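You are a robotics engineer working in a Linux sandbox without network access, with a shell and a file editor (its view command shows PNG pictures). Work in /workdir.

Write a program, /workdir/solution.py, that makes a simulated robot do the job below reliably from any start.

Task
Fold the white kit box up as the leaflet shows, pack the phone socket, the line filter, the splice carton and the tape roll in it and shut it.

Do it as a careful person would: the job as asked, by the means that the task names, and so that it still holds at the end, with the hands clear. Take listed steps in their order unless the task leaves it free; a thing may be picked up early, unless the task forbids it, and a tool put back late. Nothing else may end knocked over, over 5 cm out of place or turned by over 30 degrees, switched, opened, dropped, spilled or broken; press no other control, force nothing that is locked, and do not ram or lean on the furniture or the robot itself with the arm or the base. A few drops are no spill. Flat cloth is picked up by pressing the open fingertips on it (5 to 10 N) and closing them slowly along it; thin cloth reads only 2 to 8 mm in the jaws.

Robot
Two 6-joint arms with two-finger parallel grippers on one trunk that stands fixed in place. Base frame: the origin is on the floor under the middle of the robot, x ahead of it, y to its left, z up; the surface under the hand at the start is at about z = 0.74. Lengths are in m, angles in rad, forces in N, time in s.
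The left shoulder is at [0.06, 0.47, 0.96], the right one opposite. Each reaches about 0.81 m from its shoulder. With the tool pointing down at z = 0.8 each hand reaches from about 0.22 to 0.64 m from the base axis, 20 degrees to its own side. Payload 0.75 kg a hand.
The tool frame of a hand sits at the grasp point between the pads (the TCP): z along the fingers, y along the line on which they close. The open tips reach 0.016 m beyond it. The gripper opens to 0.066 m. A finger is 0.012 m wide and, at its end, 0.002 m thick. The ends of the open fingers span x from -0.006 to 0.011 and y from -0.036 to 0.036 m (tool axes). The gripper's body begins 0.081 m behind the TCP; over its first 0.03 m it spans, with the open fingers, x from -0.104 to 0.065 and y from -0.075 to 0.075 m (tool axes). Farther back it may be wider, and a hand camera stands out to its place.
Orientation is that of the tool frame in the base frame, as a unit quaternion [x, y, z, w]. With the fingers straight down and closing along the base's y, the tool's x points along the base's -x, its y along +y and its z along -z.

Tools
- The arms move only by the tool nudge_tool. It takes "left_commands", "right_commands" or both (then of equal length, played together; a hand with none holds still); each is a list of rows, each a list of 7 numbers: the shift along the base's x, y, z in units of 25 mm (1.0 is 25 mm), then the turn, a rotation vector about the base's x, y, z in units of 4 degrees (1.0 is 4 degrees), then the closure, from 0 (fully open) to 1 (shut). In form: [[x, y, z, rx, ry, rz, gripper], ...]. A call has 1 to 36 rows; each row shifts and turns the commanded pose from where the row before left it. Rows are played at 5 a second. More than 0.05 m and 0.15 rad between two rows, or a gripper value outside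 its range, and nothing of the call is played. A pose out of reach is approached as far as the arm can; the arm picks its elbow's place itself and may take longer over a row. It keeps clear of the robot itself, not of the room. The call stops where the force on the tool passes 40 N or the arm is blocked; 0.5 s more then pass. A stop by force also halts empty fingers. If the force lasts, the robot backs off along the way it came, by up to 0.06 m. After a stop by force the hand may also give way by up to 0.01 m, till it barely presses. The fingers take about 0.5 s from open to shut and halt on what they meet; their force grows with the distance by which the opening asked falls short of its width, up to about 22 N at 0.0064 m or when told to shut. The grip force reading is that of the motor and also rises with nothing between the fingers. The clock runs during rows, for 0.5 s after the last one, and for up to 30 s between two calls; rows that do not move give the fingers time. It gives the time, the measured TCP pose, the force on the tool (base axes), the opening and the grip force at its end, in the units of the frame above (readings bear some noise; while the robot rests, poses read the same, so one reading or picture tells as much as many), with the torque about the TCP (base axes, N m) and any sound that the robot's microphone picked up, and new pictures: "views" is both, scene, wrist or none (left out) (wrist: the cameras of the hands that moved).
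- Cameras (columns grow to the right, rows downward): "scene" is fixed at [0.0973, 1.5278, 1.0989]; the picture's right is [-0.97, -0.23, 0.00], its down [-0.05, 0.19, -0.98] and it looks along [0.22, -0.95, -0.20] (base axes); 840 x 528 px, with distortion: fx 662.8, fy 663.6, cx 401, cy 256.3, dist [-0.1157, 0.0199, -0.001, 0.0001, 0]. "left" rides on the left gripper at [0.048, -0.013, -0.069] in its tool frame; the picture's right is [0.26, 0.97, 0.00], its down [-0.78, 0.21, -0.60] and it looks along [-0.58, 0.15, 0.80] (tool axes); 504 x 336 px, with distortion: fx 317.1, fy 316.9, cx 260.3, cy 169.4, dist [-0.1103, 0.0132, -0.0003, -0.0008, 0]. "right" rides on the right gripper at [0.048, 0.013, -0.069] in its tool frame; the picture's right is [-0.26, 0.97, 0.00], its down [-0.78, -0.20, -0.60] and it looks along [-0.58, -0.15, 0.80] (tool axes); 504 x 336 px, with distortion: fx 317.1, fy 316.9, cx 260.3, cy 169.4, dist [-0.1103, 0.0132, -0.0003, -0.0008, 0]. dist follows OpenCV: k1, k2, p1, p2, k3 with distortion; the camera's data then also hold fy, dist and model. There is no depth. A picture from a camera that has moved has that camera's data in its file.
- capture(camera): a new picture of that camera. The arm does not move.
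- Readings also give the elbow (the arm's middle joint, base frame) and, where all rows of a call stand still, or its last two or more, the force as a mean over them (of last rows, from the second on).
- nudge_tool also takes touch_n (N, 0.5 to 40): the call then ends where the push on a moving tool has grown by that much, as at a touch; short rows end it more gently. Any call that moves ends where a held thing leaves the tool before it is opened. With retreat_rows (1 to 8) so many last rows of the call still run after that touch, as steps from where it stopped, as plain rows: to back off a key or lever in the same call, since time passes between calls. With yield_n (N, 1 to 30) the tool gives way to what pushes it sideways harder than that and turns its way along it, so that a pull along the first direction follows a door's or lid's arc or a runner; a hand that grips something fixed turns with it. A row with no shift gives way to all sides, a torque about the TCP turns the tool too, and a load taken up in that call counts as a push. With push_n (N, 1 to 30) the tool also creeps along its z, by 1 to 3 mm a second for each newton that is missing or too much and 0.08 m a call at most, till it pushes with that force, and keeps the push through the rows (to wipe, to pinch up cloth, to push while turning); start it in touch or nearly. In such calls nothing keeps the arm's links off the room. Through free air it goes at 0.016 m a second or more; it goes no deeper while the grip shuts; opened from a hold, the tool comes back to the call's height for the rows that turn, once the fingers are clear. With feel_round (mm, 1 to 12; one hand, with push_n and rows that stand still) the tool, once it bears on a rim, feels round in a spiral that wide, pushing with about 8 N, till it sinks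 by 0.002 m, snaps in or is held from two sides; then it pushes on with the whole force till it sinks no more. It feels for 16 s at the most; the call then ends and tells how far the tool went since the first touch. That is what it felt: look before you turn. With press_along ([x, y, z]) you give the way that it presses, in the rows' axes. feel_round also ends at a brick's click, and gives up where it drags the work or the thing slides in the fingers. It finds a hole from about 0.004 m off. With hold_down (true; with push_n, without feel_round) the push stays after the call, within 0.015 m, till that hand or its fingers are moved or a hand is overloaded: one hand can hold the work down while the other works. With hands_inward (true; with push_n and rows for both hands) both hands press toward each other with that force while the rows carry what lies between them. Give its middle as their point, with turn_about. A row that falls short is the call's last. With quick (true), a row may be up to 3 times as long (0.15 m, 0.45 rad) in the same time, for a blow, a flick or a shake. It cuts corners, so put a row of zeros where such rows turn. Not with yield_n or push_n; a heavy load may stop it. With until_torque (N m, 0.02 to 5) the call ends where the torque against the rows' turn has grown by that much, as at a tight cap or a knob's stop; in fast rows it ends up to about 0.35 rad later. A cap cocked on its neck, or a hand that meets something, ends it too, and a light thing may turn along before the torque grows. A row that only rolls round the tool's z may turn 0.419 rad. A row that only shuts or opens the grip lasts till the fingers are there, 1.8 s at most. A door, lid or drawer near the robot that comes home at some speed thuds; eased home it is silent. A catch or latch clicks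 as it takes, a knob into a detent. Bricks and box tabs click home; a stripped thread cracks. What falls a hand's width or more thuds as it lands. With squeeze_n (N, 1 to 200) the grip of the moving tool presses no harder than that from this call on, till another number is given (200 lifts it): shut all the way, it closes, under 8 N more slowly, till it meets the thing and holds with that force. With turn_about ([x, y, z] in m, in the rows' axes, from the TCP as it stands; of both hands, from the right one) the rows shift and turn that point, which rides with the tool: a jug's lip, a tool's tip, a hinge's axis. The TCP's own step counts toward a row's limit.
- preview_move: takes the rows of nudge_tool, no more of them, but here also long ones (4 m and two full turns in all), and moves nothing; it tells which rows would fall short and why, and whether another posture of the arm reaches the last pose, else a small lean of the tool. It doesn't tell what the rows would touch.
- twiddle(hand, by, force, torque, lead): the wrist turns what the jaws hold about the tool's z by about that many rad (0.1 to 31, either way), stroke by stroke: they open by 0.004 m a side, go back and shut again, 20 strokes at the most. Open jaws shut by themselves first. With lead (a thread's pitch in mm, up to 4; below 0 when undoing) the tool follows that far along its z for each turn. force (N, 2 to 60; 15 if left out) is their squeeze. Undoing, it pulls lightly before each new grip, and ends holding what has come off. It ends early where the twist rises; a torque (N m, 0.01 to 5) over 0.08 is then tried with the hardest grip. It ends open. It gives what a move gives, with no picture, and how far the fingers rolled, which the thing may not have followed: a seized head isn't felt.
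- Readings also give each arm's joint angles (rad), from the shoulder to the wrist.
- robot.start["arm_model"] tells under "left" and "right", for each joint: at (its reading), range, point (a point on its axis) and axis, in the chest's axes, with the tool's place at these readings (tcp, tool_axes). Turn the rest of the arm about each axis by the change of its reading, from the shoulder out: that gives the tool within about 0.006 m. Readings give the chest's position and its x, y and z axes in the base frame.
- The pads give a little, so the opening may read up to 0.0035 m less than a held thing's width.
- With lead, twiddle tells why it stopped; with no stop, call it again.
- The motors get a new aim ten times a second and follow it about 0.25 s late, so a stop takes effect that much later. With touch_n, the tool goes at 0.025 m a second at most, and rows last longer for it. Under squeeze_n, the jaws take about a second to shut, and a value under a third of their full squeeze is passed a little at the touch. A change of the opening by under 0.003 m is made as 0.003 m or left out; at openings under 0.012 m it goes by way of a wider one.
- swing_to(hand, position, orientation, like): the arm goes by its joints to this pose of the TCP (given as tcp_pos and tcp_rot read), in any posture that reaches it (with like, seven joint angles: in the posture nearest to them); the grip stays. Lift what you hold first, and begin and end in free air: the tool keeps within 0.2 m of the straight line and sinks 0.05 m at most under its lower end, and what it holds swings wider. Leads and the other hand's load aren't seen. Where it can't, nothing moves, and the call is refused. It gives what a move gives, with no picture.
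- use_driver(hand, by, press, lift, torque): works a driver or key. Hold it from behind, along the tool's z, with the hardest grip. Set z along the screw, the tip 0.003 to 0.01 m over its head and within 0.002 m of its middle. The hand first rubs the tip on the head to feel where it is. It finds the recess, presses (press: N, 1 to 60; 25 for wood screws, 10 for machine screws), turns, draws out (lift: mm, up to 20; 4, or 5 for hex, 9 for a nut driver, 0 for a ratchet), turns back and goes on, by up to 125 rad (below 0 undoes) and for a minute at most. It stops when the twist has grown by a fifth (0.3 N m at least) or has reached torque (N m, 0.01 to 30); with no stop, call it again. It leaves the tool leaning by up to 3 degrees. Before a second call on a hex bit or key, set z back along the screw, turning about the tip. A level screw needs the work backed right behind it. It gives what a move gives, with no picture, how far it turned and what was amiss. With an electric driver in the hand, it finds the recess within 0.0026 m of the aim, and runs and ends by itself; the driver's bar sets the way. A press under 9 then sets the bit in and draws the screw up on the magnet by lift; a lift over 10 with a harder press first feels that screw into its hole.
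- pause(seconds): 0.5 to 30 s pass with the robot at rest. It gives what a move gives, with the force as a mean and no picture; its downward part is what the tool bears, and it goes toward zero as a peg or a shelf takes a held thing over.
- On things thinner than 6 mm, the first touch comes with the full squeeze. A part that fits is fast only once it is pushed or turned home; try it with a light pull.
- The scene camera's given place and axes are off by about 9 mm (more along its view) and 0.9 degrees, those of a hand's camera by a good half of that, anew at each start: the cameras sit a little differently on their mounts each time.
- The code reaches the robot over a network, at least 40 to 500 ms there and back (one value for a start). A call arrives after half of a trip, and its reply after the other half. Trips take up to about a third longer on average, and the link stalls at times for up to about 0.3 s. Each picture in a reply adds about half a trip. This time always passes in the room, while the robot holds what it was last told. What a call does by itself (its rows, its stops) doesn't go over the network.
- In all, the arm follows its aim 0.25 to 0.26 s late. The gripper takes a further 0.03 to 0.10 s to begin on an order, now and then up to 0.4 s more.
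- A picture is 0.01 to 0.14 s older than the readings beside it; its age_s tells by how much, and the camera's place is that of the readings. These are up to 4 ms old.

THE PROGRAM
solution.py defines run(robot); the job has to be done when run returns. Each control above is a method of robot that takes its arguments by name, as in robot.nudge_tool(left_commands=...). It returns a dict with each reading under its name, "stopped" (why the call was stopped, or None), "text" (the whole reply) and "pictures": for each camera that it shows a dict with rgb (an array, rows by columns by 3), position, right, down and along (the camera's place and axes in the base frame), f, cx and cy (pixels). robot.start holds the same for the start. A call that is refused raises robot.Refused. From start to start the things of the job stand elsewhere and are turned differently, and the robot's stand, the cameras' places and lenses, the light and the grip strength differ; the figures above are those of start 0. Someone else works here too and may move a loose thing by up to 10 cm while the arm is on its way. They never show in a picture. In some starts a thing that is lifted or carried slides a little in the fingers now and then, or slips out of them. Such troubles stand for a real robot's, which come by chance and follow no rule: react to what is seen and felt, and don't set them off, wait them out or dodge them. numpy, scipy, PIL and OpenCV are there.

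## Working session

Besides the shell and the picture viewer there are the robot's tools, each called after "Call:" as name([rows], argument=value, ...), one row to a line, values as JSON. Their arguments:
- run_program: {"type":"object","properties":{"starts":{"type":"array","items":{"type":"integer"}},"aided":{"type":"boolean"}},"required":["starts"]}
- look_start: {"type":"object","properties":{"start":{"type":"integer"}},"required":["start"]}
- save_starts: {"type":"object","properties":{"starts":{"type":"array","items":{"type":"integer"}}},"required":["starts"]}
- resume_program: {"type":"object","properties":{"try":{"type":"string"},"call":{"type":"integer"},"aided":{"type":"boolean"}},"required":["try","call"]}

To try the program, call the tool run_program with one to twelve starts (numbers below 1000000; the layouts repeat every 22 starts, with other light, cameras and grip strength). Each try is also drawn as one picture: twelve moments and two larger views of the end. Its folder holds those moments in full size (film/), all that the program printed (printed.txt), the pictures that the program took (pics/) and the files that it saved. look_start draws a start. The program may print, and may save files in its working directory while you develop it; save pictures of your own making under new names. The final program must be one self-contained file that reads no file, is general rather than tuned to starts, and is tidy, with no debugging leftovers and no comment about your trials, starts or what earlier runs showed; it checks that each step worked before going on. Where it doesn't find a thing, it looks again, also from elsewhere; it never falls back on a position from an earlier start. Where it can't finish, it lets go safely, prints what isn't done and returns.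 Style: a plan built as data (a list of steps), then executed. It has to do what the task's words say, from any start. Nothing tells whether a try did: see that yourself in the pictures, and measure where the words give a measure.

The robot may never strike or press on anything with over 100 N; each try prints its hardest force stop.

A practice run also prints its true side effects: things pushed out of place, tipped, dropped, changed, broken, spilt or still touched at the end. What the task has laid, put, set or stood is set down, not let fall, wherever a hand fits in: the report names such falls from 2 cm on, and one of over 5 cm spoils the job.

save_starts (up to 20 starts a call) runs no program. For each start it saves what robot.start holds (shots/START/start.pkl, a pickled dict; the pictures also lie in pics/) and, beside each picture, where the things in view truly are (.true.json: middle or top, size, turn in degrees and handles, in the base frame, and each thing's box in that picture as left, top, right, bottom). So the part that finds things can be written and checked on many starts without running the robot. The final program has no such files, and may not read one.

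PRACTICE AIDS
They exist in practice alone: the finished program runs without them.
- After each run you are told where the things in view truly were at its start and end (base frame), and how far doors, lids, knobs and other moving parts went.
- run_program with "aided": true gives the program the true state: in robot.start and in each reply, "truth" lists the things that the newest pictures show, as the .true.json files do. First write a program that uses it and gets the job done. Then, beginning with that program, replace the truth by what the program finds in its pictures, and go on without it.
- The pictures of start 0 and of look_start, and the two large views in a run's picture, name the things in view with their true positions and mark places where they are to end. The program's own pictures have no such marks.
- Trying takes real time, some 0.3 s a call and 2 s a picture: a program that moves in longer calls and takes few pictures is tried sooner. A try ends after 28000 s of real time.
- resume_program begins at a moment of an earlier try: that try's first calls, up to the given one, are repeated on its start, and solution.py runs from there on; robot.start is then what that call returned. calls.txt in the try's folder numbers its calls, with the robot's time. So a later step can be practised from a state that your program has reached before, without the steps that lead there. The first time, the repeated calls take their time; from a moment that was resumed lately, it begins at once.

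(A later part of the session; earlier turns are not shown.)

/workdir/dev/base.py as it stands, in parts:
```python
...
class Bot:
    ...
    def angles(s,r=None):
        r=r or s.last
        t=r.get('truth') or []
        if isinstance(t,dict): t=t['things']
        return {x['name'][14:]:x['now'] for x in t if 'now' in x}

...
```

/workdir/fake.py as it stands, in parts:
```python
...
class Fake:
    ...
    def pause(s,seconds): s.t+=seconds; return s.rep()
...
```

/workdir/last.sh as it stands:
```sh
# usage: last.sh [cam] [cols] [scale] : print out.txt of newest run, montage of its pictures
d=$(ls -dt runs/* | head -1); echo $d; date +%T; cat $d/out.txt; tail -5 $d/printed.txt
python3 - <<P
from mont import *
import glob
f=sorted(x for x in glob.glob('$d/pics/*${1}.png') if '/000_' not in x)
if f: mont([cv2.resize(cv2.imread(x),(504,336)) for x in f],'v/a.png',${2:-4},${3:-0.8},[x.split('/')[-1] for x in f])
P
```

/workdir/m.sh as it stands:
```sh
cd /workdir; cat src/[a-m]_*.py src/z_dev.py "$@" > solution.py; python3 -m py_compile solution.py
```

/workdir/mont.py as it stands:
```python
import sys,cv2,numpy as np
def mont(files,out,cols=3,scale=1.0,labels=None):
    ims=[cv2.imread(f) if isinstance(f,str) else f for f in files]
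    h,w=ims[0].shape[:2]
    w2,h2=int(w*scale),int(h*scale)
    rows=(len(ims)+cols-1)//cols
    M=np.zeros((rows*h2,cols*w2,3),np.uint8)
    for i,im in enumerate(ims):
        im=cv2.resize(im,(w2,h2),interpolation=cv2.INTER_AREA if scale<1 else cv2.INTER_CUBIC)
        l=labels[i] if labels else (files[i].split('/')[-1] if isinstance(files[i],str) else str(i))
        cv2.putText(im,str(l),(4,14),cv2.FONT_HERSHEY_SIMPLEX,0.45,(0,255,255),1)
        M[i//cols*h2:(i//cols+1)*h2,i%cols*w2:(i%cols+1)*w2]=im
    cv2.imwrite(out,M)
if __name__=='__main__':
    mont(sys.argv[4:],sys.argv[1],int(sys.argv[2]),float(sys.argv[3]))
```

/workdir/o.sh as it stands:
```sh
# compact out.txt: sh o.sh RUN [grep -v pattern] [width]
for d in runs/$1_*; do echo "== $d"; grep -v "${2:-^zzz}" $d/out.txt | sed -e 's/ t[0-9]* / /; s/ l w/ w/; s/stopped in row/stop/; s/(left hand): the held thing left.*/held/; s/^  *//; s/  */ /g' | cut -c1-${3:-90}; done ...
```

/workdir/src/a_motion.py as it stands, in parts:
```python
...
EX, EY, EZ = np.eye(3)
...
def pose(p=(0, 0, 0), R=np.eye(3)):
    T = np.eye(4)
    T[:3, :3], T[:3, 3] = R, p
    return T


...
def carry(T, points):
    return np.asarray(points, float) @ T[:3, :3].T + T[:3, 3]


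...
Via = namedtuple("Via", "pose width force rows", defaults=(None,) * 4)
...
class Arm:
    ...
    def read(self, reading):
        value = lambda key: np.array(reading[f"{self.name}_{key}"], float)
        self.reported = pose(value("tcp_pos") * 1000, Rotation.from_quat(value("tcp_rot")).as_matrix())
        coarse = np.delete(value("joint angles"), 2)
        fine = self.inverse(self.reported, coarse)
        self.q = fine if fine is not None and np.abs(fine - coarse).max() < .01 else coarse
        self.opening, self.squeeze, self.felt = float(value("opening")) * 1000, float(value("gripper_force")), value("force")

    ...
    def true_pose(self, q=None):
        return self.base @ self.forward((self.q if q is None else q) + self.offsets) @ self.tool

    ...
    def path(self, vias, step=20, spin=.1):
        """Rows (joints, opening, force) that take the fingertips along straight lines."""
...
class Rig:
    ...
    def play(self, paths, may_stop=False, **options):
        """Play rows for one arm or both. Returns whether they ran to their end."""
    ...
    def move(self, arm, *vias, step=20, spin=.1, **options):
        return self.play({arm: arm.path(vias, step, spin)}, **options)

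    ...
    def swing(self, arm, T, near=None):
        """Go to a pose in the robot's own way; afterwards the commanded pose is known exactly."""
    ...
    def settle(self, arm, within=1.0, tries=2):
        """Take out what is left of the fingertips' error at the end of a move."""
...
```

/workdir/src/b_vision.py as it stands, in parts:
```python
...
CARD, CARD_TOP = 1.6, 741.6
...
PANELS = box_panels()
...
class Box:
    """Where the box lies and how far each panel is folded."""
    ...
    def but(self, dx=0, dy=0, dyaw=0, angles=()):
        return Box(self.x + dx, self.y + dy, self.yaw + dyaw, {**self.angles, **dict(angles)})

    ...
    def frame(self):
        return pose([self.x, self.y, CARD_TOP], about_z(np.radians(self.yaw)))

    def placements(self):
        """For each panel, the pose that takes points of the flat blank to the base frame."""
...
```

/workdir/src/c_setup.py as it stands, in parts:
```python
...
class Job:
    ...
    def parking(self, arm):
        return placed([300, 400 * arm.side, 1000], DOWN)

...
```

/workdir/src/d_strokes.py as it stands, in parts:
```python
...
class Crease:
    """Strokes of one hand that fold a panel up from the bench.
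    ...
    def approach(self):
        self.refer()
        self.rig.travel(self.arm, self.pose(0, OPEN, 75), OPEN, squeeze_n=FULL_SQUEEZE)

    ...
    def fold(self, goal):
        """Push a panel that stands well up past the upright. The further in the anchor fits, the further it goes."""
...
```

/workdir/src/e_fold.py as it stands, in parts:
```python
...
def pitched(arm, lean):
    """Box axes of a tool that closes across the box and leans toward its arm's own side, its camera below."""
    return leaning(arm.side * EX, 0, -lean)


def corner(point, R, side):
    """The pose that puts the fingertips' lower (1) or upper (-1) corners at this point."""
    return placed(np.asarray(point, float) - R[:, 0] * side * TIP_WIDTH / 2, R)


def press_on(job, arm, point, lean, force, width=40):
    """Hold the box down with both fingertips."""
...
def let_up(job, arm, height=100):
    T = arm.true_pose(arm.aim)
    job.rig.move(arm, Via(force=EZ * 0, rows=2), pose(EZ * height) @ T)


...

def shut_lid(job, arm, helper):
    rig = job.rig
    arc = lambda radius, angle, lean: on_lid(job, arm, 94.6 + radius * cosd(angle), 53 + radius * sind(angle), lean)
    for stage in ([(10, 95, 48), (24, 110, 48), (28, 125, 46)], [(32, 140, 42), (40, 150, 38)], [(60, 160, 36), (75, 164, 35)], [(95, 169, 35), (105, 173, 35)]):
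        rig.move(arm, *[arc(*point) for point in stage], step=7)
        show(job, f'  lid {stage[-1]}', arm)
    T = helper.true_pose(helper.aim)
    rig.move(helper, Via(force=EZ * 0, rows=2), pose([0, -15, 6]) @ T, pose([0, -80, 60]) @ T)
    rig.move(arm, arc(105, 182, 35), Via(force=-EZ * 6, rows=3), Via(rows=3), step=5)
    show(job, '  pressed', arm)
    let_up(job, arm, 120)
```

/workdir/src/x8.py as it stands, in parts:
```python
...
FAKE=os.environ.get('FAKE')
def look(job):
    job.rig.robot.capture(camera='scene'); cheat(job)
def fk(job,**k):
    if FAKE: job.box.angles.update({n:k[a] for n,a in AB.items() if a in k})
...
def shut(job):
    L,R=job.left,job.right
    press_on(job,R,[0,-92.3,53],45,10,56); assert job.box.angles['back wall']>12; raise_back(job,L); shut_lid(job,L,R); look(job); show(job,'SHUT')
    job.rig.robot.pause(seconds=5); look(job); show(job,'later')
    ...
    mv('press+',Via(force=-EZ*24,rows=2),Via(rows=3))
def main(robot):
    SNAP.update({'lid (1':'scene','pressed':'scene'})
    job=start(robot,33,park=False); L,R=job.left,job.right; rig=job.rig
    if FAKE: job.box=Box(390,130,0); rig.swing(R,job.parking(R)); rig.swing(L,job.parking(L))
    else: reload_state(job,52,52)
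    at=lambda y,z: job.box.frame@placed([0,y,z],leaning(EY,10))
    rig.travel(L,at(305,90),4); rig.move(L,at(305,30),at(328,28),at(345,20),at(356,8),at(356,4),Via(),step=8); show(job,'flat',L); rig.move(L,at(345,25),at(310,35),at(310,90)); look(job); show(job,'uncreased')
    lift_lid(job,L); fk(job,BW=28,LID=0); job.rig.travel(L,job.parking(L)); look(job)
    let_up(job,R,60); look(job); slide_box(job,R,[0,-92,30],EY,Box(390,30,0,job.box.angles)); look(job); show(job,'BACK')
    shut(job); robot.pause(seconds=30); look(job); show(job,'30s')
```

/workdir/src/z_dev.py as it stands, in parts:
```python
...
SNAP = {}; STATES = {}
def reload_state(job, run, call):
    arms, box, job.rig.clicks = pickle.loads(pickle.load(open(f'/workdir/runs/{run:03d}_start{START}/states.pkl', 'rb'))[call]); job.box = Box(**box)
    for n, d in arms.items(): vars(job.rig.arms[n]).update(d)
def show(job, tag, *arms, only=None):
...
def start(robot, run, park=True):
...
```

View /workdir/runs/054_start14/film.png

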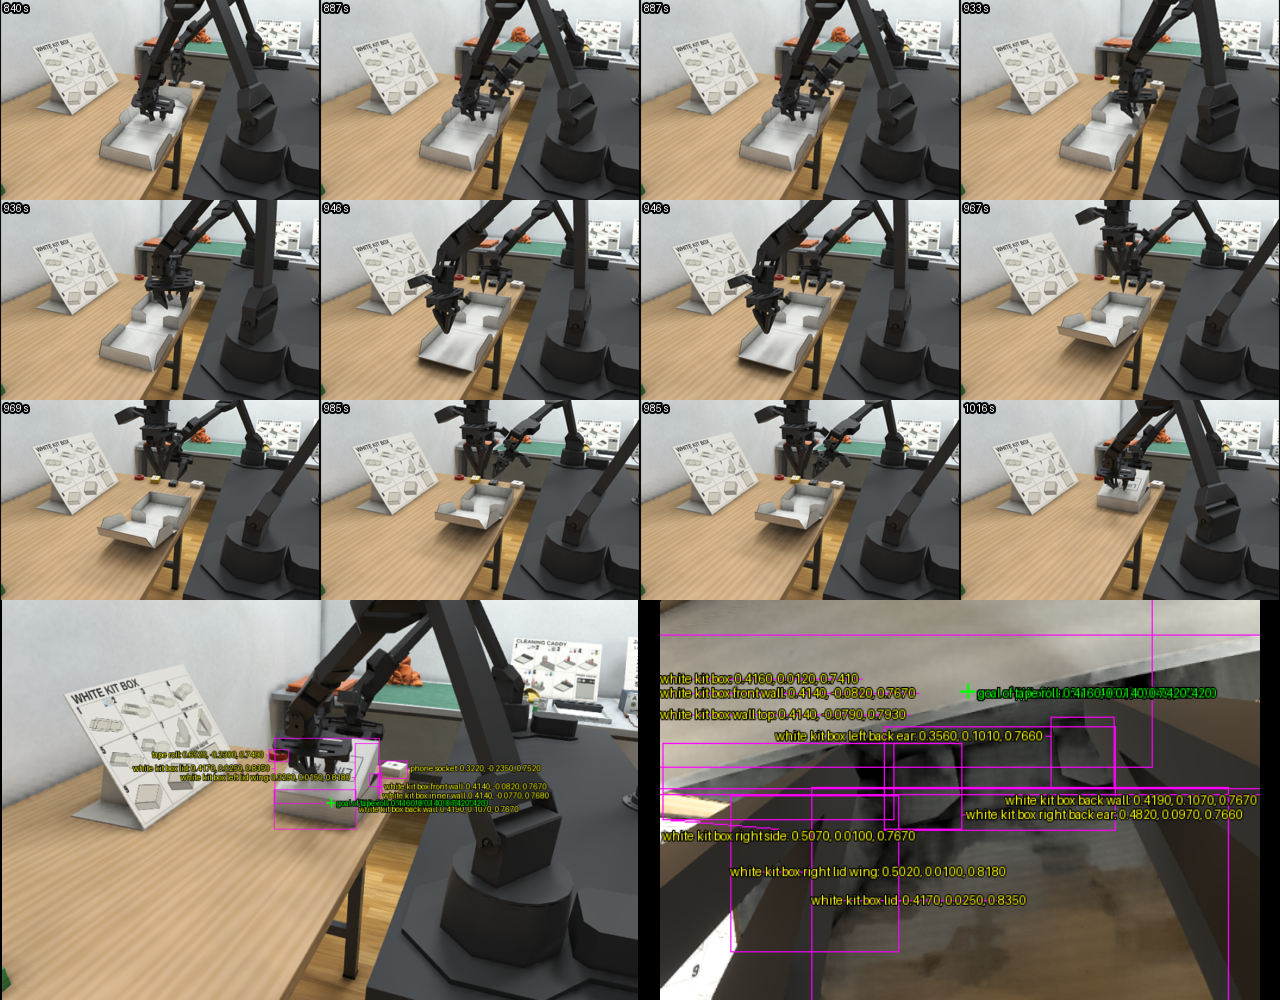

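```bash
cd /workdir; cat runs/053_start14/out.txt | cut -c1-170; cat fake.py
```

```text
  held c6 t982 r[0,-91,54] w56.4 g0 F11 | 0.0,-0.0,0.0 LS91 RS91 LFE90 RFE90 LBE90 RBE91 FW90 WT87 IW92 BW18 FL93
  lid up c9 t993 l[-2,116,182] w39.8 g0 F7 | 0.0,-0.0,0.0 LS91 RS91 LFE90 RFE90 FW90 WT87 IW92 BW82 LID6 LW89 RW94 FL93
back up c11 t996 l[1,99,39] w39.8 g0 F8 | -0.1,-0.3,-0.1 LS91 LFE90 RFE90 RBE91 FW90 WT87 IW92 BW90 LW89 RW94
  lid (28, 125, 46) c13 t999 l[3,88,73] w39.8 g0 F5 | -0.1,-0.3,-0.1 LS91 LFE90 RFE90 RBE91 FW90 WT87 IW92 BW90 LID23 LW89 RW94
  lid (40, 150, 38) c15 t1000 l[4,69,70] w39.8 g0 F10 | -0.1,-0.3,-0.2 RS91 LFE90 RFE90 RBE91 FW90 WT87 IW92 BW90 LID55 LW90 RW94
  lid (75, 164, 35) c17 t1002 l[4,32,73] w39.8 g0 F12 | -0.1,-0.3,-0.2 RS91 LFE90 RFE90 RBE92 FW90 WT87 IW92 BW90 LID72 LW90 RW94
  lid (105, 173, 35) c19 t1004 l[1,-4,64] w39.8 g0 F11 | 0.3,-0.3,-0.0 LS91 RS91 LFE90 RFE90 FW90 WT87 IW92 BW91 LID84 LW90 RW94
  pressed c22 t1010 l[-2,-56,50] w39.9 g0 F11 | -1.4,-42.7,0.3 LS91 RS91 LFE90 RFE90 FW90 WT87 IW92 BW90 LID92 RW94
  eased c24 t1011 l[0,-60,62] w39.8 g0 F4 | -0.7,-43.5,0.4 LS91 RS91 LFE90 RFE90 FW90 WT87 IW92 BW88 LID86 LW90 RW94
SHUT c26 t1014 | 0.0,-0.0,-0.0 LS91 RS91 LFE90 RFE90 FW90 WT87 IW92 BW84 LID63 LW90 RW94
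later c28 t1014 | 0.0,-0.0,-0.0 LS91 RS91 LFE90 RFE90 FW90 WT87 IW92 BW84 LID63 LW90 RW94
real 76 sim None
# kinematic dry run with a crude renderer: python3 fake.py START [x y yaw]   (runs solution.py in /tmp)
import sys,os,pickle,gc
os.environ['START']=sys.argv[1]; os.environ['FAKE']='1'; os.chdir('/tmp'); exec(compile(open('/workdir/solution.py').read(),'/workdir/solution.py','exec'))
class Fake:
    Refused=type('Refused',(Exception,),{})
    def __init__(s):
        s.d=pickle.load(open(f'/workdir/shots/{START%22}/start.pkl','rb')); s.arm={h:Arm(h,s.d) for h in SIDE}; s.q={h:a.q for h,a in s.arm.items()}; s.T={h:a.forward(a.q) for h,a in s.arm.items()}
        s.shot=s.d.pop('pictures'); s.mount={h:Picture(s.shot[h],s.arm[h]).mount for h in SIDE}; s.t=0; s.S={h:200 for h in SIDE}; s.job=None
        import json; t=json.load(open(f'/workdir/shots/{START%22}/pics/000_scene.true.json')); t=t['things'] if isinstance(t,dict) else t
        b=[x for x in t if x['name']=='white kit box'][0]; s.box=Box(b['centre'][0]*1000,b['centre'][1]*1000,b['yaw']); s.start=s.rep(SIDE)
    def world(s):
        s.job=s.job or next((o for o in gc.get_objects() if isinstance(o,Job)),None)
        return s.job.box if s.job and s.job.box and s.job.cameras[s.job.left].hidden is not None else s.box
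    def pic(s,h):
        M=s.job.rig.arms[h].true_pose(s.q[h]) if s.job and s.job.cameras[s.job.rig.arms[h]].hidden is not None else s.arm[h].forward(s.q[h]); C=s.arm[h].forward(s.q[h])@s.mount[h]
        d=dict(s.shot[h],position=C[:3,3]/1000,right=C[:3,0],down=C[:3,1],along=C[:3,2]); p=Picture(d,s.arm[h]); im=np.zeros((336*2,504*2,3),np.uint8); im[:]=(200,155,110)
        T=s.job.cameras[s.job.rig.arms[h]].pose_at(s.q[h]) if s.job and s.job.cameras[s.job.rig.arms[h]].hidden is not None else C
        def poly(P,c,T):
            P=np.concatenate([np.linspace(a,b,12) for a,b in zip(P,np.roll(P,-1,0))]); cv2.fillPoly(im,[np.int32(np.clip(p.project(P,T)*2+.5,-3e3,3e3)*8)],c,cv2.LINE_8,3)
        for n,U in s.world().placements().items(): poly(carry(U,np.c_[PANELS[n].outline,np.zeros(len(PANELS[n].outline))]),(200,198,192),T)
        for k in(1,-1): poly((np.array([(16.07,19.76,-25),(8.11,2.16,15.26),(8.11,0,15.26),(-1.64,0,15.26),(-16.43,4.04,-25)])+EY*33)*[1,k,1],(30,30,30),s.mount[h])
        d['rgb']=np.uint8(cv2.resize(im,(504,336),interpolation=cv2.INTER_AREA)+np.random.normal(0,1.5,(336,504,3))); return d
    def rep(s,pics=()):
        d=dict(s.d,text='',stopped=None,time_s=s.t)
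        for h in SIDE: T=s.arm[h].forward(s.q[h]); d[h+'_tcp_pos']=T[:3,3]/1000; d[h+'_tcp_rot']=Rotation.from_matrix(T[:3,:3]).as_quat(); d[h+'_joint angles']=np.insert(s.q[h],2,0)
        d['pictures']={h:s.pic(h) for h in pics}; b=s.world(); P=b.placements()
        d['truth']=[dict(name='white kit box',centre=[b.x/1000,b.y/1000,.741],yaw=b.yaw,tilt=0)]+[dict(name='white kit box '+n,now=b.angles[n],pivot=carry(P[p.parent],np.abs(p.outward)*p.hinge)/1000) for n,p in PANELS.items() if p.parent]
        return d
    def preview_move(s,**k): return dict(text="")
    def pause(s,seconds): s.t+=seconds; return s.rep()
    def capture(s,camera): return dict(pictures={camera:s.pic(camera)} if camera in SIDE else {})
    def swing_to(s,hand,position,orientation,like): s.q[hand]=np.delete(like,2); s.T[hand]=s.arm[hand].forward(s.q[hand]); s.t+=2; return s.rep()
    def nudge_tool(s,**k):
        moved=[h for h in SIDE if h+'_commands' in k]
        for h in moved:
            a=s.arm[h]; Q=[s.q[h]]; s.S[h]=k.get('squeeze_n',s.S[h]); mine=s.job.rig.arms[h] if s.job else None
            for r in k[h+'_commands']:
                r=np.array(r); T=s.T[h]; s.T[h]=pose(T[:3,3]+r[:3]*25,expr(np.radians(r[3:6]*4))@T[:3,:3]); q=a.inverse(s.T[h],Q[-1]); assert q is not None,'out of reach'; Q.append(q)
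                s.d[h+'_opening']=min(.066,0.066*(1-r[6])+.008*(s.S[h]<100)); s.d[h+'_gripper_force']=min(s.S[h],22)
            s.q[h]=mine.aim.copy() if mine else Q[-1]; Q=np.array(Q); v=np.abs(np.diff(Q,axis=0)).max(); m=np.abs(Q[:,4]).min()
            if v>.3 or m<.15 or k.get('quick'): say(f'   ~ {h} n{len(Q)-1} maxstep {v:.2f} min q4 {m:.2f} end {r1(Q[-1],2)}',k.get('quick',''))
        s.t+=.2*len(k[moved[0]+'_commands'])+.8
        return s.rep(moved if k.get('views') else ())
run(Fake()); print(''.join(l[:170].rstrip()+'\n' for l in open('out.txt')))
```

```bash
cd /workdir && python3 - <<'E'
s=open('src/e_fold.py').read()
i=s.index('def shut_lid(')
s=s[:i]+'''def on_panel(job, arm, panel, along, lid, flap, lean):
    """The pose in which the fingertips touch the lid's or the flap's outer face, the back wall standing."""
    T = job.box.but(angles={"back wall": 90, "lid": lid, "lid flap": flap}).placements()[panel]
    point = carry(T, [0, PANELS[panel].hinge + along, -CARD])
    R = job.box.frame[:3, :3] @ pitched(arm, lean)
    return corner(point, R, np.clip(10 * R[:, 0] @ T[:3, 2], -1, 1))


def shut_lid(job, arm, helper):
    """One hand brings the lid down. The other holds the box, then tucks the flap in."""
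    rig = job.rig
    lid = lambda along, angle: on_panel(job, arm, "lid", along, angle, 0, np.clip(90 - angle, 40, 48))
    flap = lambda along, lid_angle, angle: on_panel(job, helper, "lid flap", along, lid_angle, angle, 55)
    rig.move(arm, lid(10, 2), lid(24, 17), lid(28, 32), lid(34, 46), lid(48, 54), lid(70, 60), lid(85, 61), step=7)
    show(job, '  lid 61', arm)
    T = helper.true_pose(helper.aim)
    rig.move(helper, Via(force=EZ * 0, rows=2), pose([0, -12, 6]) @ T, pose([0, -50, 20]) @ T, pose([0, -50, 55]) @ T)
    rig.move(arm, lid(90, 70), Via(), step=5)
    rig.settle(arm)
    show(job, '  lid 70', arm, helper)
    inward = job.box.frame[:3, 1] * 1.5
    rig.move(helper, flap(33, 70, 38), flap(33, 70, 55), *[Via(flap(32, 70, angle), force=inward) for angle in (70, 85, 100, 112)], Via(), step=7)
    show(job, '  lid tucked', arm, helper)
    rig.play({arm: arm.path([Via(lid(90, 80), rows=6), Via(rows=2)]), helper: helper.path([Via(flap(22, 80, 106), rows=6)])})
    show(job, '  lid 80', arm, helper)
    T = helper.true_pose(helper.aim)
    rig.move(helper, Via(pose([0, -15, 6]) @ T, force=EZ * 0), pose([0, -80, 60]) @ T)
    show(job, '  left', arm)
    rig.move(arm, lid(90, 92), Via(force=-EZ * 6, rows=3), Via(rows=3), step=4)
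    show(job, '  pressed', arm)
    let_up(job, arm, 120)
'''
open('src/e_fold.py','w').write(s)
s=open('src/x8.py').read()
s=s.replace("press_on(job,R,[0,-92.3,53],45,10,56); assert","press_on(job,R,[0,-92.3,53],55,10,56); assert")
s=s.replace("SNAP.update({'lid (1':'scene','pressed':'scene'})","SNAP.update({'lid 70':'right','lid tu':'scene','lid 80':'scene','pressed':'scene'})")
s=s.replace("""show(job,'uncreased')
""","""show(job,'uncreased'); fk(job,FL=42)
    for g in(100,130):
        c=Crease(job,L,'lid flap'); c.approach(); c.fold(g); look(job); show(job,f'fold{g}')
        if job.box.angles['lid flap']>60: break
""")
open('src/x8.py','w').write(s)
E
sh m.sh src/x8.py && python3 fake.py 14 | cut -c1-150
```

```text
flat c4 t11 l[0,356,4] w4.0 g22 F1 | 0.0,0.0,0.0
uncreased c6 t13 | 0.0,0.0,0.0
  over 100 i28 w33 d28.2 c11 t23 l w32.9 g22 F1 | 0.0,0.0,0.0 FL42
  up d28.2 c13 t27 l w66.0 g22 F1 | 0.0,0.0,0.0 FL42
fold100 c14 t27 | 0.0,0.0,0.0 FL42
  over 130 i28 w23 d28.2 c19 t38 l w23.3 g22 F1 | 0.0,0.0,0.0 FL42
  up d28.2 c21 t43 l w56.4 g22 F1 | 0.0,0.0,0.0 FL42
fold130 c22 t43 | 0.0,0.0,0.0 FL42
  lifted c25 t54 l[-87,63,111] w0.0 g22 F1 | 0.0,0.0,0.0 FL42
lid lifted c26 t59 l[-87,165,131] w40.0 g22 F1 | 0.0,0.0,0.0 FL42
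  pinched c33 t73 r[0,-92,30] w0.0 g22 F1 | 0.0,0.0,0.0 BW28 FL42
  slid c35 t79 r[0,-92,100] w56.0 g22 F1 | 0.0,0.0,0.0 BW28 FL42
BACK c36 t79 | 0.0,0.0,0.0 BW28 FL42
  held c39 t89 r[0,-90,57] w56.0 g22 F1 | 0.0,0.0,0.0 BW28 FL42
  lid up c41 t100 l[0,114,184] w40.0 g22 F1 | 0.0,0.0,0.0 BW28 FL42
back up c42 t104 l[0,97,40] w40.0 g22 F1 | 0.0,0.0,0.0 BW28 FL42
  lid 61 c43 t109 l[0,17,96] w40.0 g22 F1 | 0.0,0.0,0.0 BW28 FL42
  lid 70 c46 t113 l[0,7,86] w40.0 g22 F1 r[0,-140,112] w56.0 g22 F1 | 0.0,0.0,0.0 BW28 FL42
  lid tucked c48 t116 l[0,7,86] w40.0 g22 F1 r[0,-79,78] w56.0 g22 F1 | 0.0,0.0,0.0 BW28 FL42
  lid 80 c50 t119 l[0,2,71] w40.0 g22 F1 r[0,-86,57] w56.0 g22 F1 | 0.0,0.0,0.0 BW28 FL42
  left c51 t121 l[0,2,71] w40.0 g22 F1 | 0.0,0.0,0.0 BW28 FL42
  pressed c53 t124 l[0,1,52] w40.0 g22 F1 | 0.0,0.0,0.0 BW28 FL42
SHUT c55 t126 | 0.0,0.0,0.0 BW28 FL42
later c57 t126 | 0.0,0.0,0.0 BW28 FL42
30s c59 t126 | 0.0,0.0,0.0 BW28 FL42
real 0 sim None
```

```bash
cd /workdir && sed -i 's/flap(22, 80, 106)/flap(22, 78, 106)/' src/e_fold.py && sh m.sh src/x8.py && python3 fake.py 14 | grep 'lid 80\|~\|rror'
```

```text
  lid 80 c50 t119 l[0,2,71] w40.0 g22 F1 r[0,-85,63] w56.0 g22 F1 | 0.0,0.0,0.0 BW28 FL42
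```

Call:
resume_program(try="052_start14", call=445, aided=true)

```text
start 14: the program ran to its end; ended at 1080 s after 54 calls; force stops 0; side effects: none; picture: runs/055_start14/film.png
truly, at the start (base frame, m): white kit box middle [0.421, 0.092, 0.741], turned 6.0 degrees; phone socket middle [0.322, -0.235, 0.752], turned -99.0 degrees; white kit box inside top [0.421, 0.093, 0.742], turned 6.0 degrees; line filter middle [0.441, -0.206, 0.751], turned -88.0 degrees; splice carton middle [0.549, -0.219, 0.752], turned -80.0 degrees; tape roll middle [0.652, -0.23, 0.749], turned -173.0 degrees; white kit box inner wall middle [0.44, -0.084, 0.741], turned to -0.0 degrees (shut 90.0, open 0.0); white kit box left side middle [0.304, 0.079, 0.741], turned to 0.0 degrees (shut 90.0, open 0.0); white kit box wall top middle [0.437, -0.057, 0.741], turned to -0.0 degrees (shut 90.0, open 0.0); white kit box left front ear middle [0.318, -0.041, 0.741], turned to -0.0 degrees (shut 90.0, open 0.0); white kit box front wall middle [0.434, -0.028, 0.741], turned to -0.0 degrees (shut 90.0, open 0.0); white kit box left back ear middle [0.292, 0.199, 0.741], turned to 0.0 degrees (shut 90.0, open 0.0); white kit box back wall middle [0.408, 0.212, 0.741], turned to -0.0 degrees (shut 90.0, open 0.0); white kit box right front ear middle [0.55, -0.017, 0.741], turned to -0.0 degrees (shut 90.0, open 0.0); white kit box left lid wing middle [0.287, 0.32, 0.741], turned to 0.0 degrees (shut 90.0, open 0.0); white kit box right side middle [0.537, 0.104, 0.741], turned to 0.0 degrees (shut 90.0, open 0.0)
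truly, at the end (base frame, m): white kit box middle [0.392, 0.051, 0.741], turned 1.0 degrees; phone socket middle [0.322, -0.235, 0.752], turned -99.0 degrees; white kit box inside top [0.392, 0.052, 0.742], turned 1.0 degrees; line filter middle [0.441, -0.206, 0.751], turned -88.0 degrees; splice carton middle [0.549, -0.219, 0.752], turned -80.0 degrees; tape roll middle [0.652, -0.23, 0.749], turned -173.0 degrees; white kit box lid flap middle [0.393, -0.02, 0.897], turned to 35.9 degrees (shut 90.0, open 0.0); white kit box lid middle [0.391, 0.077, 0.845], turned to 60.9 degrees (shut 90.0, open 0.0); white kit box wall top middle [0.393, -0.041, 0.793], turned to 87.4 degrees (shut 90.0, open 0.0); white kit box right lid wing middle [0.477, 0.063, 0.83], turned to 93.8 degrees (shut 90.0, open 0.0); white kit box left lid wing middle [0.304, 0.06, 0.83], turned to 89.5 degrees (shut 90.0, open 0.0); white kit box front wall middle [0.393, -0.044, 0.767], turned to 89.5 degrees (shut 90.0, open 0.0); white kit box inner wall middle [0.393, -0.038, 0.768], turned to 91.8 degrees (shut 90.0, open 0.0); white kit box left front ear middle [0.332, -0.042, 0.766], turned to 89.6 degrees (shut 90.0, open 0.0); white kit box right side middle [0.482, 0.053, 0.767], turned to 91.3 degrees (shut 90.0, open 0.0); white kit box left side middle [0.301, 0.05, 0.767], turned to 91.2 degrees (shut 90.0, open 0.0)
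truly, parts that move: white kit box inner wall turns from 90 (shut) to 0 (open) degrees: -0 at the start, -0 to 92.6 on the way, 91.8 at the end; white kit box left side turns from 90 (shut) to 0 (open) degrees: 0 at the start, 0 to 91.3 on the way, 91.2 at the end; white kit box wall top turns from 90 (shut) to 0 (open) degrees: -0 at the start, -0 to 88.1 on the way, 87.4 at the end; white kit box left front ear turns from 90 (shut) to 0 (open) degrees: -0 at the start, -0 to 90 on the way, 89.6 at the end; white kit box front wall turns from 90 (shut) to 0 (open) degrees: -0 at the start, -0 to 90.5 on the way, 89.5 at the end; white kit box left back ear turns from 90 (shut) to 0 (open) degrees: 0 at the start, 0 to 93.3 on the way, 91 at the end; white kit box back wall turns from 90 (shut) to 0 (open) degrees: -0 at the start, -0 to 90.6 on the way, 90.1 at the end; white kit box right front ear turns from 90 (shut) to 0 (open) degrees: -0 at the start, -0 to -0 on the way, -0 at the end
```

```bash
cd /workdir && sh o.sh 055 'held c\|way\|~\|\^\|File' 170; sh last.sh scene 4 0.9 >/dev/null
```

```text
== runs/055_start14
flat c2 l[-2,355,5] w5.0 g0 F4 | -0.1,-0.0,0.1 LS91 RS91 LFE90 FW90 WT87 IW92 LW88 RW94 FL10
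uncreased c4 | 0.0,0.0,-0.0 LS91 RS91 LFE90 FW90 WT87 IW92 LW88 RW94 FL42
over 100 i28 w33 d28.5 c11 w32.7 g0 F24 | 0.0,0.0,-0.0 FL100
up d30.6 c13 w66.0 g0 F5 | -0.0,-1.2,-0.1 FL62
fold100 c14 | -0.0,-0.0,0.0 LS91 RS91 LFE90 FW90 WT88 IW92 LW88 RW94 FL62
lifted c17 l[-88,67,115] w0.8 g33 F14 | -0.9,-0.2,0.5 LS91 RS91 LFE90 LBE90 FW90 WT88 IW92 BW90 LID-2 LW90
lid lifted c18 l[-88,165,131] w39.9 g0 F5 | 0.3,0.8,-0.3 LS91 RS91 LFE90 LBE90 FW90 WT88 IW92 BW20 LID-2 LW89
pinched c25 r[0,-94,28] w5.5 g33 F4 | 0.1,-1.8,-0.1 LS91 RS91 LFE90 LBE90 RBE91 FW90 WT88 IW92 BW20 FL62
slid c29 r[2,-92,102] w56.3 g0 F4 | 0.9,1.1,-0.2 LS91 RS91 LFE90 LBE90 RBE91 FW90 WT87 IW92 BW20 FL62
BACK c30 | 0.0,-0.0,-0.0 LS91 RS91 LFE90 LBE90 RBE91 FW90 WT87 IW92 BW20 FL62
lid up c36 l[0,114,185] w39.9 g0 F8 | -0.1,2.8,0.1 LS91 RS91 LFE90 FW90 WT87 IW92 BW82 LID6 LW89 RW94 FL62
back up c37 l[5,100,46] w40.3 g1 F19 | 0.8,1.7,-0.3 LFE90 LBE93 RBE93 FW90 WT87 IW92 BW91 LW89 RW94
lid 61 c38 l[0,18,96] w39.8 g0 F10 | 0.8,0.7,-0.9 LFE90 LBE91 FW90 WT87 IW92 BW90 LID60 LW90 RW94 FL61
lid 70 c41 l[0,6,86] w39.9 g0 F10 r[0,-139,112] w56.3 g0 F5 | 1.7,-4.0,-0.2 LS91 RS91 FW90 WT87 IW92 BW90 LID68 LW90 RW94 FL61
lid tucked c43 l[1,3,87] w39.9 g0 F2 r[0,-78,78] w56.3 g0 F8 | 0.9,13.8,-0.1 LS91 RS91 LFE90 FW90 WT87 IW92 BW90 LID72 LW90 RW94 FL86
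lid 80 c45 l[1,1,72] w39.9 g0 F7 r[-3,-83,64] w56.3 g0 F3 | 0.1,16.0,0.1 LS91 RS91 LFE90 FW90 WT87 IW92 BW91 LID81 LW90 RW94 FL63
left c46 l[1,1,72] w39.9 g0 F6 | 0.1,16.0,0.2 LS91 RS91 FW90 WT87 IW92 BW90 LID81 LW90 RW94 FL63
pressed c48 l[2,-1,57] w39.7 g0 F10 | 0.8,15.0,0.0 LS91 RS91 FW90 WT87 IW92 BW90 LID89 LW90 RW94 FL4
SHUT c50 | -0.0,0.0,-0.0 LS91 RS91 LFE90 FW90 WT87 IW92 BW84 LID61 LW90 RW94 FL36
later c52 | -0.0,0.0,-0.0 LS91 RS91 LFE90 FW90 WT87 IW92 BW84 LID61 LW90 RW94 FL36
30s c54 | -0.0,0.0,-0.0 LS91 RS91 LFE90 FW90 WT87 IW92 BW84 LID61 LW90 RW94 FL36
real 213 sim None
13:50:41
```

View /workdir/runs/055_start14/film.png

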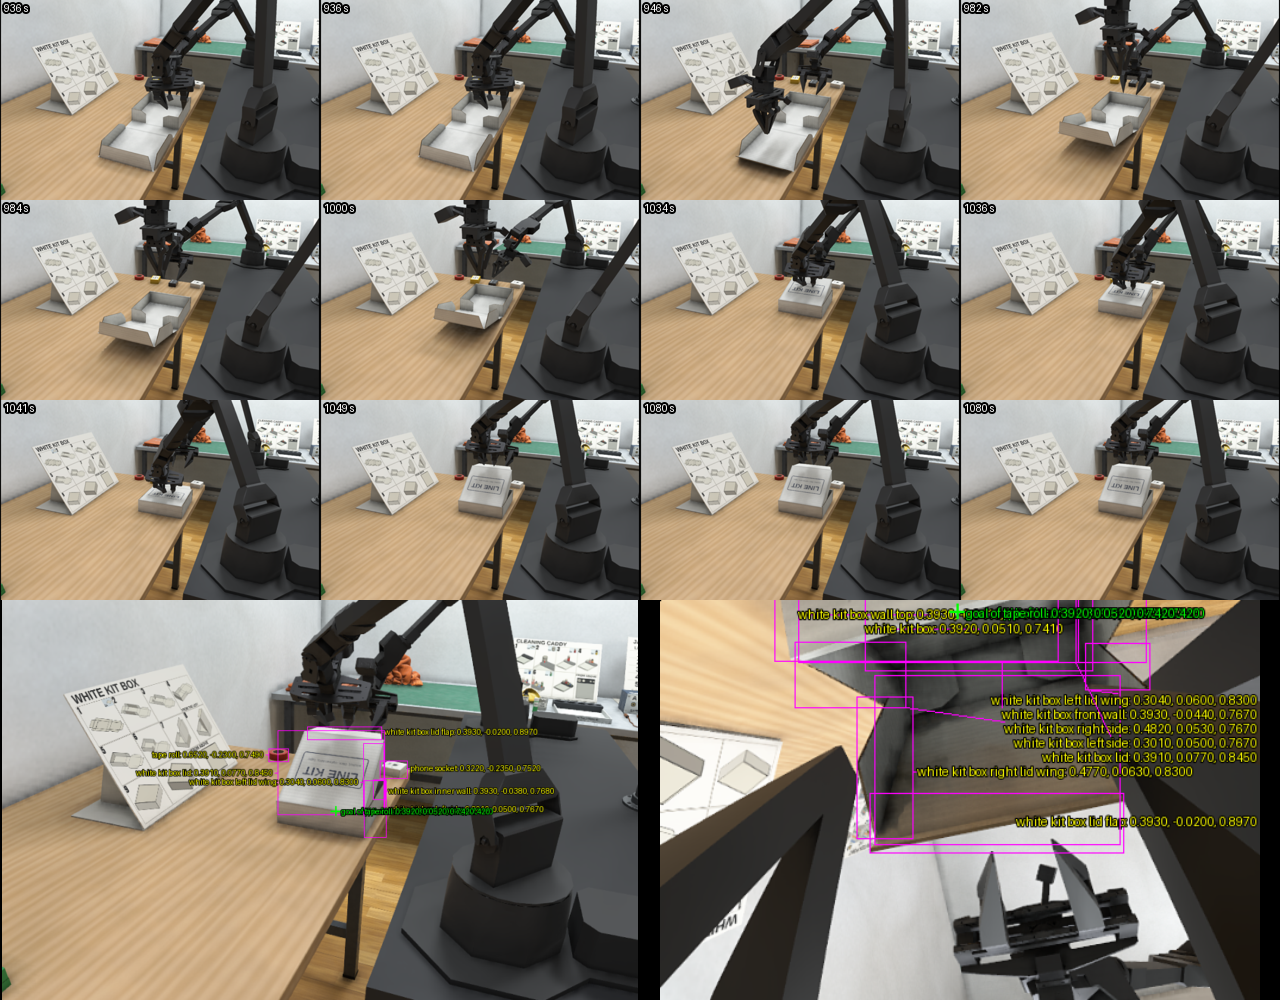

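```bash
cd /workdir && cp src/e_fold.py dev/e_fold_active.py && python3 - <<'E'
s=open('src/e_fold.py').read()
i=s.index('def shut_lid(')
s=s[:i]+'''def shut_lid(job, arm, helper):
    """One hand brings the lid down. The other holds the front wall; its fingers, kept moving, guide the flap in."""
    rig = job.rig
    lid = lambda along, angle: on_panel(job, arm, "lid", along, angle, 0, np.clip(90 - angle, 40, 48))
    rig.move(arm, lid(10, 2), lid(24, 17), lid(28, 32), lid(34, 46), lid(48, 52), lid(80, 55), step=7)
    show(job, '  lid 55', arm)
    for angle in (63, 71, 79, 87):
        lowering = arm.path([Via(lid(80, angle), rows=8)])
        stirring = helper.path([Via(width=width, rows=2) for width in (14, 62) * 2])
        rig.play({arm: lowering, helper: stirring})
        show(job, f'  lid {angle}', arm, helper)
    T = helper.true_pose(helper.aim)
    rig.move(helper, Via(force=EZ * 0, rows=2), pose([0, -15, 6]) @ T, pose([0, -80, 60]) @ T)
    show(job, '  left', arm)
    rig.move(arm, lid(80, 93), Via(force=-EZ * 6, rows=3), Via(rows=3), step=4)
    show(job, '  pressed', arm)
    let_up(job, arm, 120)
'''
open('src/e_fold.py','w').write(s)
s=open('src/x8.py').read()
s=s.replace("press_on(job,R,[0,-92.3,53],55,10,56); assert","press_on(job,R,[0,-92.3,53],42,10,62); assert")
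i=s.index('def main(')
s=s[:i]+'''def main(robot):
    SNAP.update({'lid 63':'right','lid 71':'right','pressed':'scene'})
    job=start(robot,33,park=False); L,R=job.left,job.right; rig=job.rig
    if FAKE: job.box=Box(390,30,0); rig.swing(R,job.parking(R)); rig.swing(L,job.parking(L)); fk(job,BW=20)
    else: reload_state(job,55,30)
    shut(job); robot.pause(seconds=30); look(job); show(job,'30s')
'''
open('src/x8.py','w').write(s)
E
sh m.sh src/x8.py && python3 fake.py 14 | cut -c1-150
```

```text
  held c5 t12 r[0,-89,56] w62.0 g22 F1 | 0.0,0.0,0.0 BW20
  lid up c7 t23 l[0,114,184] w40.0 g22 F1 | 0.0,0.0,0.0 BW20
back up c8 t27 l[0,97,40] w40.0 g22 F1 | 0.0,0.0,0.0 BW20
  lid 55 c9 t31 l[0,26,101] w40.0 g22 F1 | 0.0,0.0,0.0 BW20
  lid 63 c11 t34 l[0,20,91] w40.0 g22 F1 r[0,-89,56] w62.0 g22 F1 | 0.0,0.0,0.0 BW20
  lid 71 c13 t36 l[0,16,81] w40.0 g22 F1 r[0,-89,56] w62.0 g22 F1 | 0.0,0.0,0.0 BW20
  lid 79 c14 t39 l[0,13,70] w40.0 g22 F1 r[0,-89,56] w62.0 g22 F1 | 0.0,0.0,0.0 BW20
  lid 87 c15 t41 l[0,11,59] w40.0 g22 F1 r[0,-89,56] w62.0 g22 F1 | 0.0,0.0,0.0 BW20
  left c16 t43 l[0,11,59] w40.0 g22 F1 | 0.0,0.0,0.0 BW20
  pressed c18 t46 l[0,11,51] w40.0 g22 F1 | 0.0,0.0,0.0 BW20
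SHUT c20 t48 | 0.0,0.0,0.0 BW20
later c22 t48 | 0.0,0.0,0.0 BW20
30s c24 t48 | 0.0,0.0,0.0 BW20
real 0 sim None
```

Call:
resume_program(try="055_start14", call=475, aided=true)

```text
start 14: the program ran to its end; ended at 1079 s after 24 calls; force stops 0; side effects: none; picture: runs/056_start14/film.png
truly, at the start (base frame, m): white kit box middle [0.421, 0.092, 0.741], turned 6.0 degrees; phone socket middle [0.322, -0.235, 0.752], turned -99.0 degrees; white kit box inside top [0.421, 0.093, 0.742], turned 6.0 degrees; line filter middle [0.441, -0.206, 0.751], turned -88.0 degrees; splice carton middle [0.549, -0.219, 0.752], turned -80.0 degrees; tape roll middle [0.652, -0.23, 0.749], turned -173.0 degrees; white kit box inner wall middle [0.44, -0.084, 0.741], turned to -0.0 degrees (shut 90.0, open 0.0); white kit box left side middle [0.304, 0.079, 0.741], turned to 0.0 degrees (shut 90.0, open 0.0); white kit box wall top middle [0.437, -0.057, 0.741], turned to -0.0 degrees (shut 90.0, open 0.0); white kit box left front ear middle [0.318, -0.041, 0.741], turned to -0.0 degrees (shut 90.0, open 0.0); white kit box front wall middle [0.434, -0.028, 0.741], turned to -0.0 degrees (shut 90.0, open 0.0); white kit box left back ear middle [0.292, 0.199, 0.741], turned to 0.0 degrees (shut 90.0, open 0.0); white kit box back wall middle [0.408, 0.212, 0.741], turned to -0.0 degrees (shut 90.0, open 0.0); white kit box right front ear middle [0.55, -0.017, 0.741], turned to -0.0 degrees (shut 90.0, open 0.0); white kit box left lid wing middle [0.287, 0.32, 0.741], turned to 0.0 degrees (shut 90.0, open 0.0); white kit box right side middle [0.537, 0.104, 0.741], turned to 0.0 degrees (shut 90.0, open 0.0)
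truly, at the end (base frame, m): white kit box middle [0.395, 0.018, 0.741], turned 1.0 degrees; phone socket middle [0.322, -0.235, 0.752], turned -99.0 degrees; white kit box inside top [0.395, 0.019, 0.742], turned 1.0 degrees; line filter middle [0.441, -0.206, 0.751], turned -88.0 degrees; splice carton middle [0.549, -0.219, 0.752], turned -80.0 degrees; tape roll middle [0.652, -0.23, 0.749], turned -173.0 degrees; white kit box wall top middle [0.397, -0.075, 0.793], turned to 94.4 degrees (shut 90.0, open 0.0); white kit box front wall middle [0.397, -0.077, 0.767], turned to 89.5 degrees (shut 90.0, open 0.0); white kit box inner wall middle [0.397, -0.072, 0.767], turned to 84.8 degrees (shut 90.0, open 0.0); white kit box left front ear middle [0.336, -0.076, 0.766], turned to 89.6 degrees (shut 90.0, open 0.0); white kit box lid middle [0.394, 0.023, 0.79], turned to 94.1 degrees (shut 90.0, open 0.0); white kit box back wall middle [0.392, 0.113, 0.767], turned to 87.8 degrees (shut 90.0, open 0.0); white kit box left back ear middle [0.33, 0.108, 0.766], turned to 89.5 degrees (shut 90.0, open 0.0); white kit box right back ear middle [0.455, 0.111, 0.766], turned to 89.6 degrees (shut 90.0, open 0.0); white kit box left lid wing middle [0.307, 0.018, 0.769], turned to 89.4 degrees (shut 90.0, open 0.0); white kit box left side middle [0.304, 0.015, 0.767], turned to 91.2 degrees (shut 90.0, open 0.0)
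truly, parts that move: white kit box inner wall turns from 90 (shut) to 0 (open) degrees: -0 at the start, -0 to 92.6 on the way, 84.8 at the end; white kit box left side turns from 90 (shut) to 0 (open) degrees: 0 at the start, 0 to 91.3 on the way, 91.2 at the end; white kit box wall top turns from 90 (shut) to 0 (open) degrees: -0 at the start, -0 to 94.5 on the way, 94.4 at the end; white kit box left front ear turns from 90 (shut) to 0 (open) degrees: -0 at the start, -0 to 90 on the way, 89.6 at the end; white kit box front wall turns from 90 (shut) to 0 (open) degrees: -0 at the start, -0 to 90.5 on the way, 89.5 at the end; white kit box left back ear turns from 90 (shut) to 0 (open) degrees: 0 at the start, 0 to 90.7 on the way, 89.5 at the end; white kit box back wall turns from 90 (shut) to 0 (open) degrees: -0 at the start, -0 to 90.5 on the way, 87.8 at the end; white kit box right front ear turns from 90 (shut) to 0 (open) degrees: -0 at the start, -0 to -0 on the way, -0 at the end
```

```bash
cd /workdir && sh o.sh 056 'held c\|way\|~\|\^\|File' 170
```

```text
== runs/056_start14
lid up c7 l[0,114,183] w39.9 g0 F7 | -0.1,0.0,0.1 LS91 RS91 LFE90 FW90 WT87 IW92 BW82 LID6 LW89 RW94 FL62
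back up c8 l[2,100,41] w39.9 g0 F8 | 0.1,0.1,-0.0 LFE90 LBE91 RBE91 FW90 WT87 IW92 BW90 LW89 RW94
lid 55 c9 l[1,28,100] w39.9 g0 F10 | 0.1,-0.3,-0.0 LFE90 RBE91 FW90 WT88 IW92 BW90 LID53 LW90 RW94 FL61
lid 63 c11 l[0,19,94] w40.1 g1 F14 r[2,-90,55] w60.9 g0 F9 | -2.3,-3.2,-4.0 LFE90 LBE91 FW89 WT88 IW91 BW90 LID60 LW90 RW94 FL61
lid 71 c13 l[2,15,87] w40.1 g1 F12 r[0,-93,49] w61.9 g0 F7 | -2.1,-14.2,-2.4 LFE90 RBE90 FW90 WT92 IW87 BW90 LID62 LW90 RW94 FL90
lid 79 c14 l[2,11,77] w39.9 g0 F11 r[-3,-93,46] w61.2 g0 F4 | -0.8,-16.6,-0.0 LFE90 RBE90 FW90 WT94 IW86 BW90 LID70 LW90 RW94 FL109
lid 87 c15 l[3,10,67] w40.0 g1 F17 r[-5,-94,45] w60.6 g0 F5 | 2.2,-19.3,0.6 LFE90 LBE90 FW89 WT94 IW85 BW87 LID82 LW89 RW94 FL122
left c16 l[3,8,63] w39.8 g0 F7 | 2.6,-20.3,0.5 LS91 RS91 LBE90 RBE90 WT94 BW88 LID85 LW89 RW94 FL92
pressed c18 l[2,9,53] w39.7 g0 F11 | 2.5,-20.0,0.5 LS91 RS91 LBE90 RBE90 FW90 WT94 IW85 BW88 LID94 RW94
SHUT c20 | -0.0,-0.0,-0.0 LFE90 LBE90 RBE90 FW90 WT94 IW85 BW88 LID94 RW94 FL86
later c22 | -0.0,-0.0,-0.0 LFE90 LBE90 RBE90 FW90 WT94 IW85 BW88 LID94 RW94 FL86
30s c24 | -0.0,-0.0,-0.0 LFE90 LBE90 RBE90 FW90 WT94 IW85 BW88 LID94 RW94 FL86
real 115 sim None
13:57:38
```

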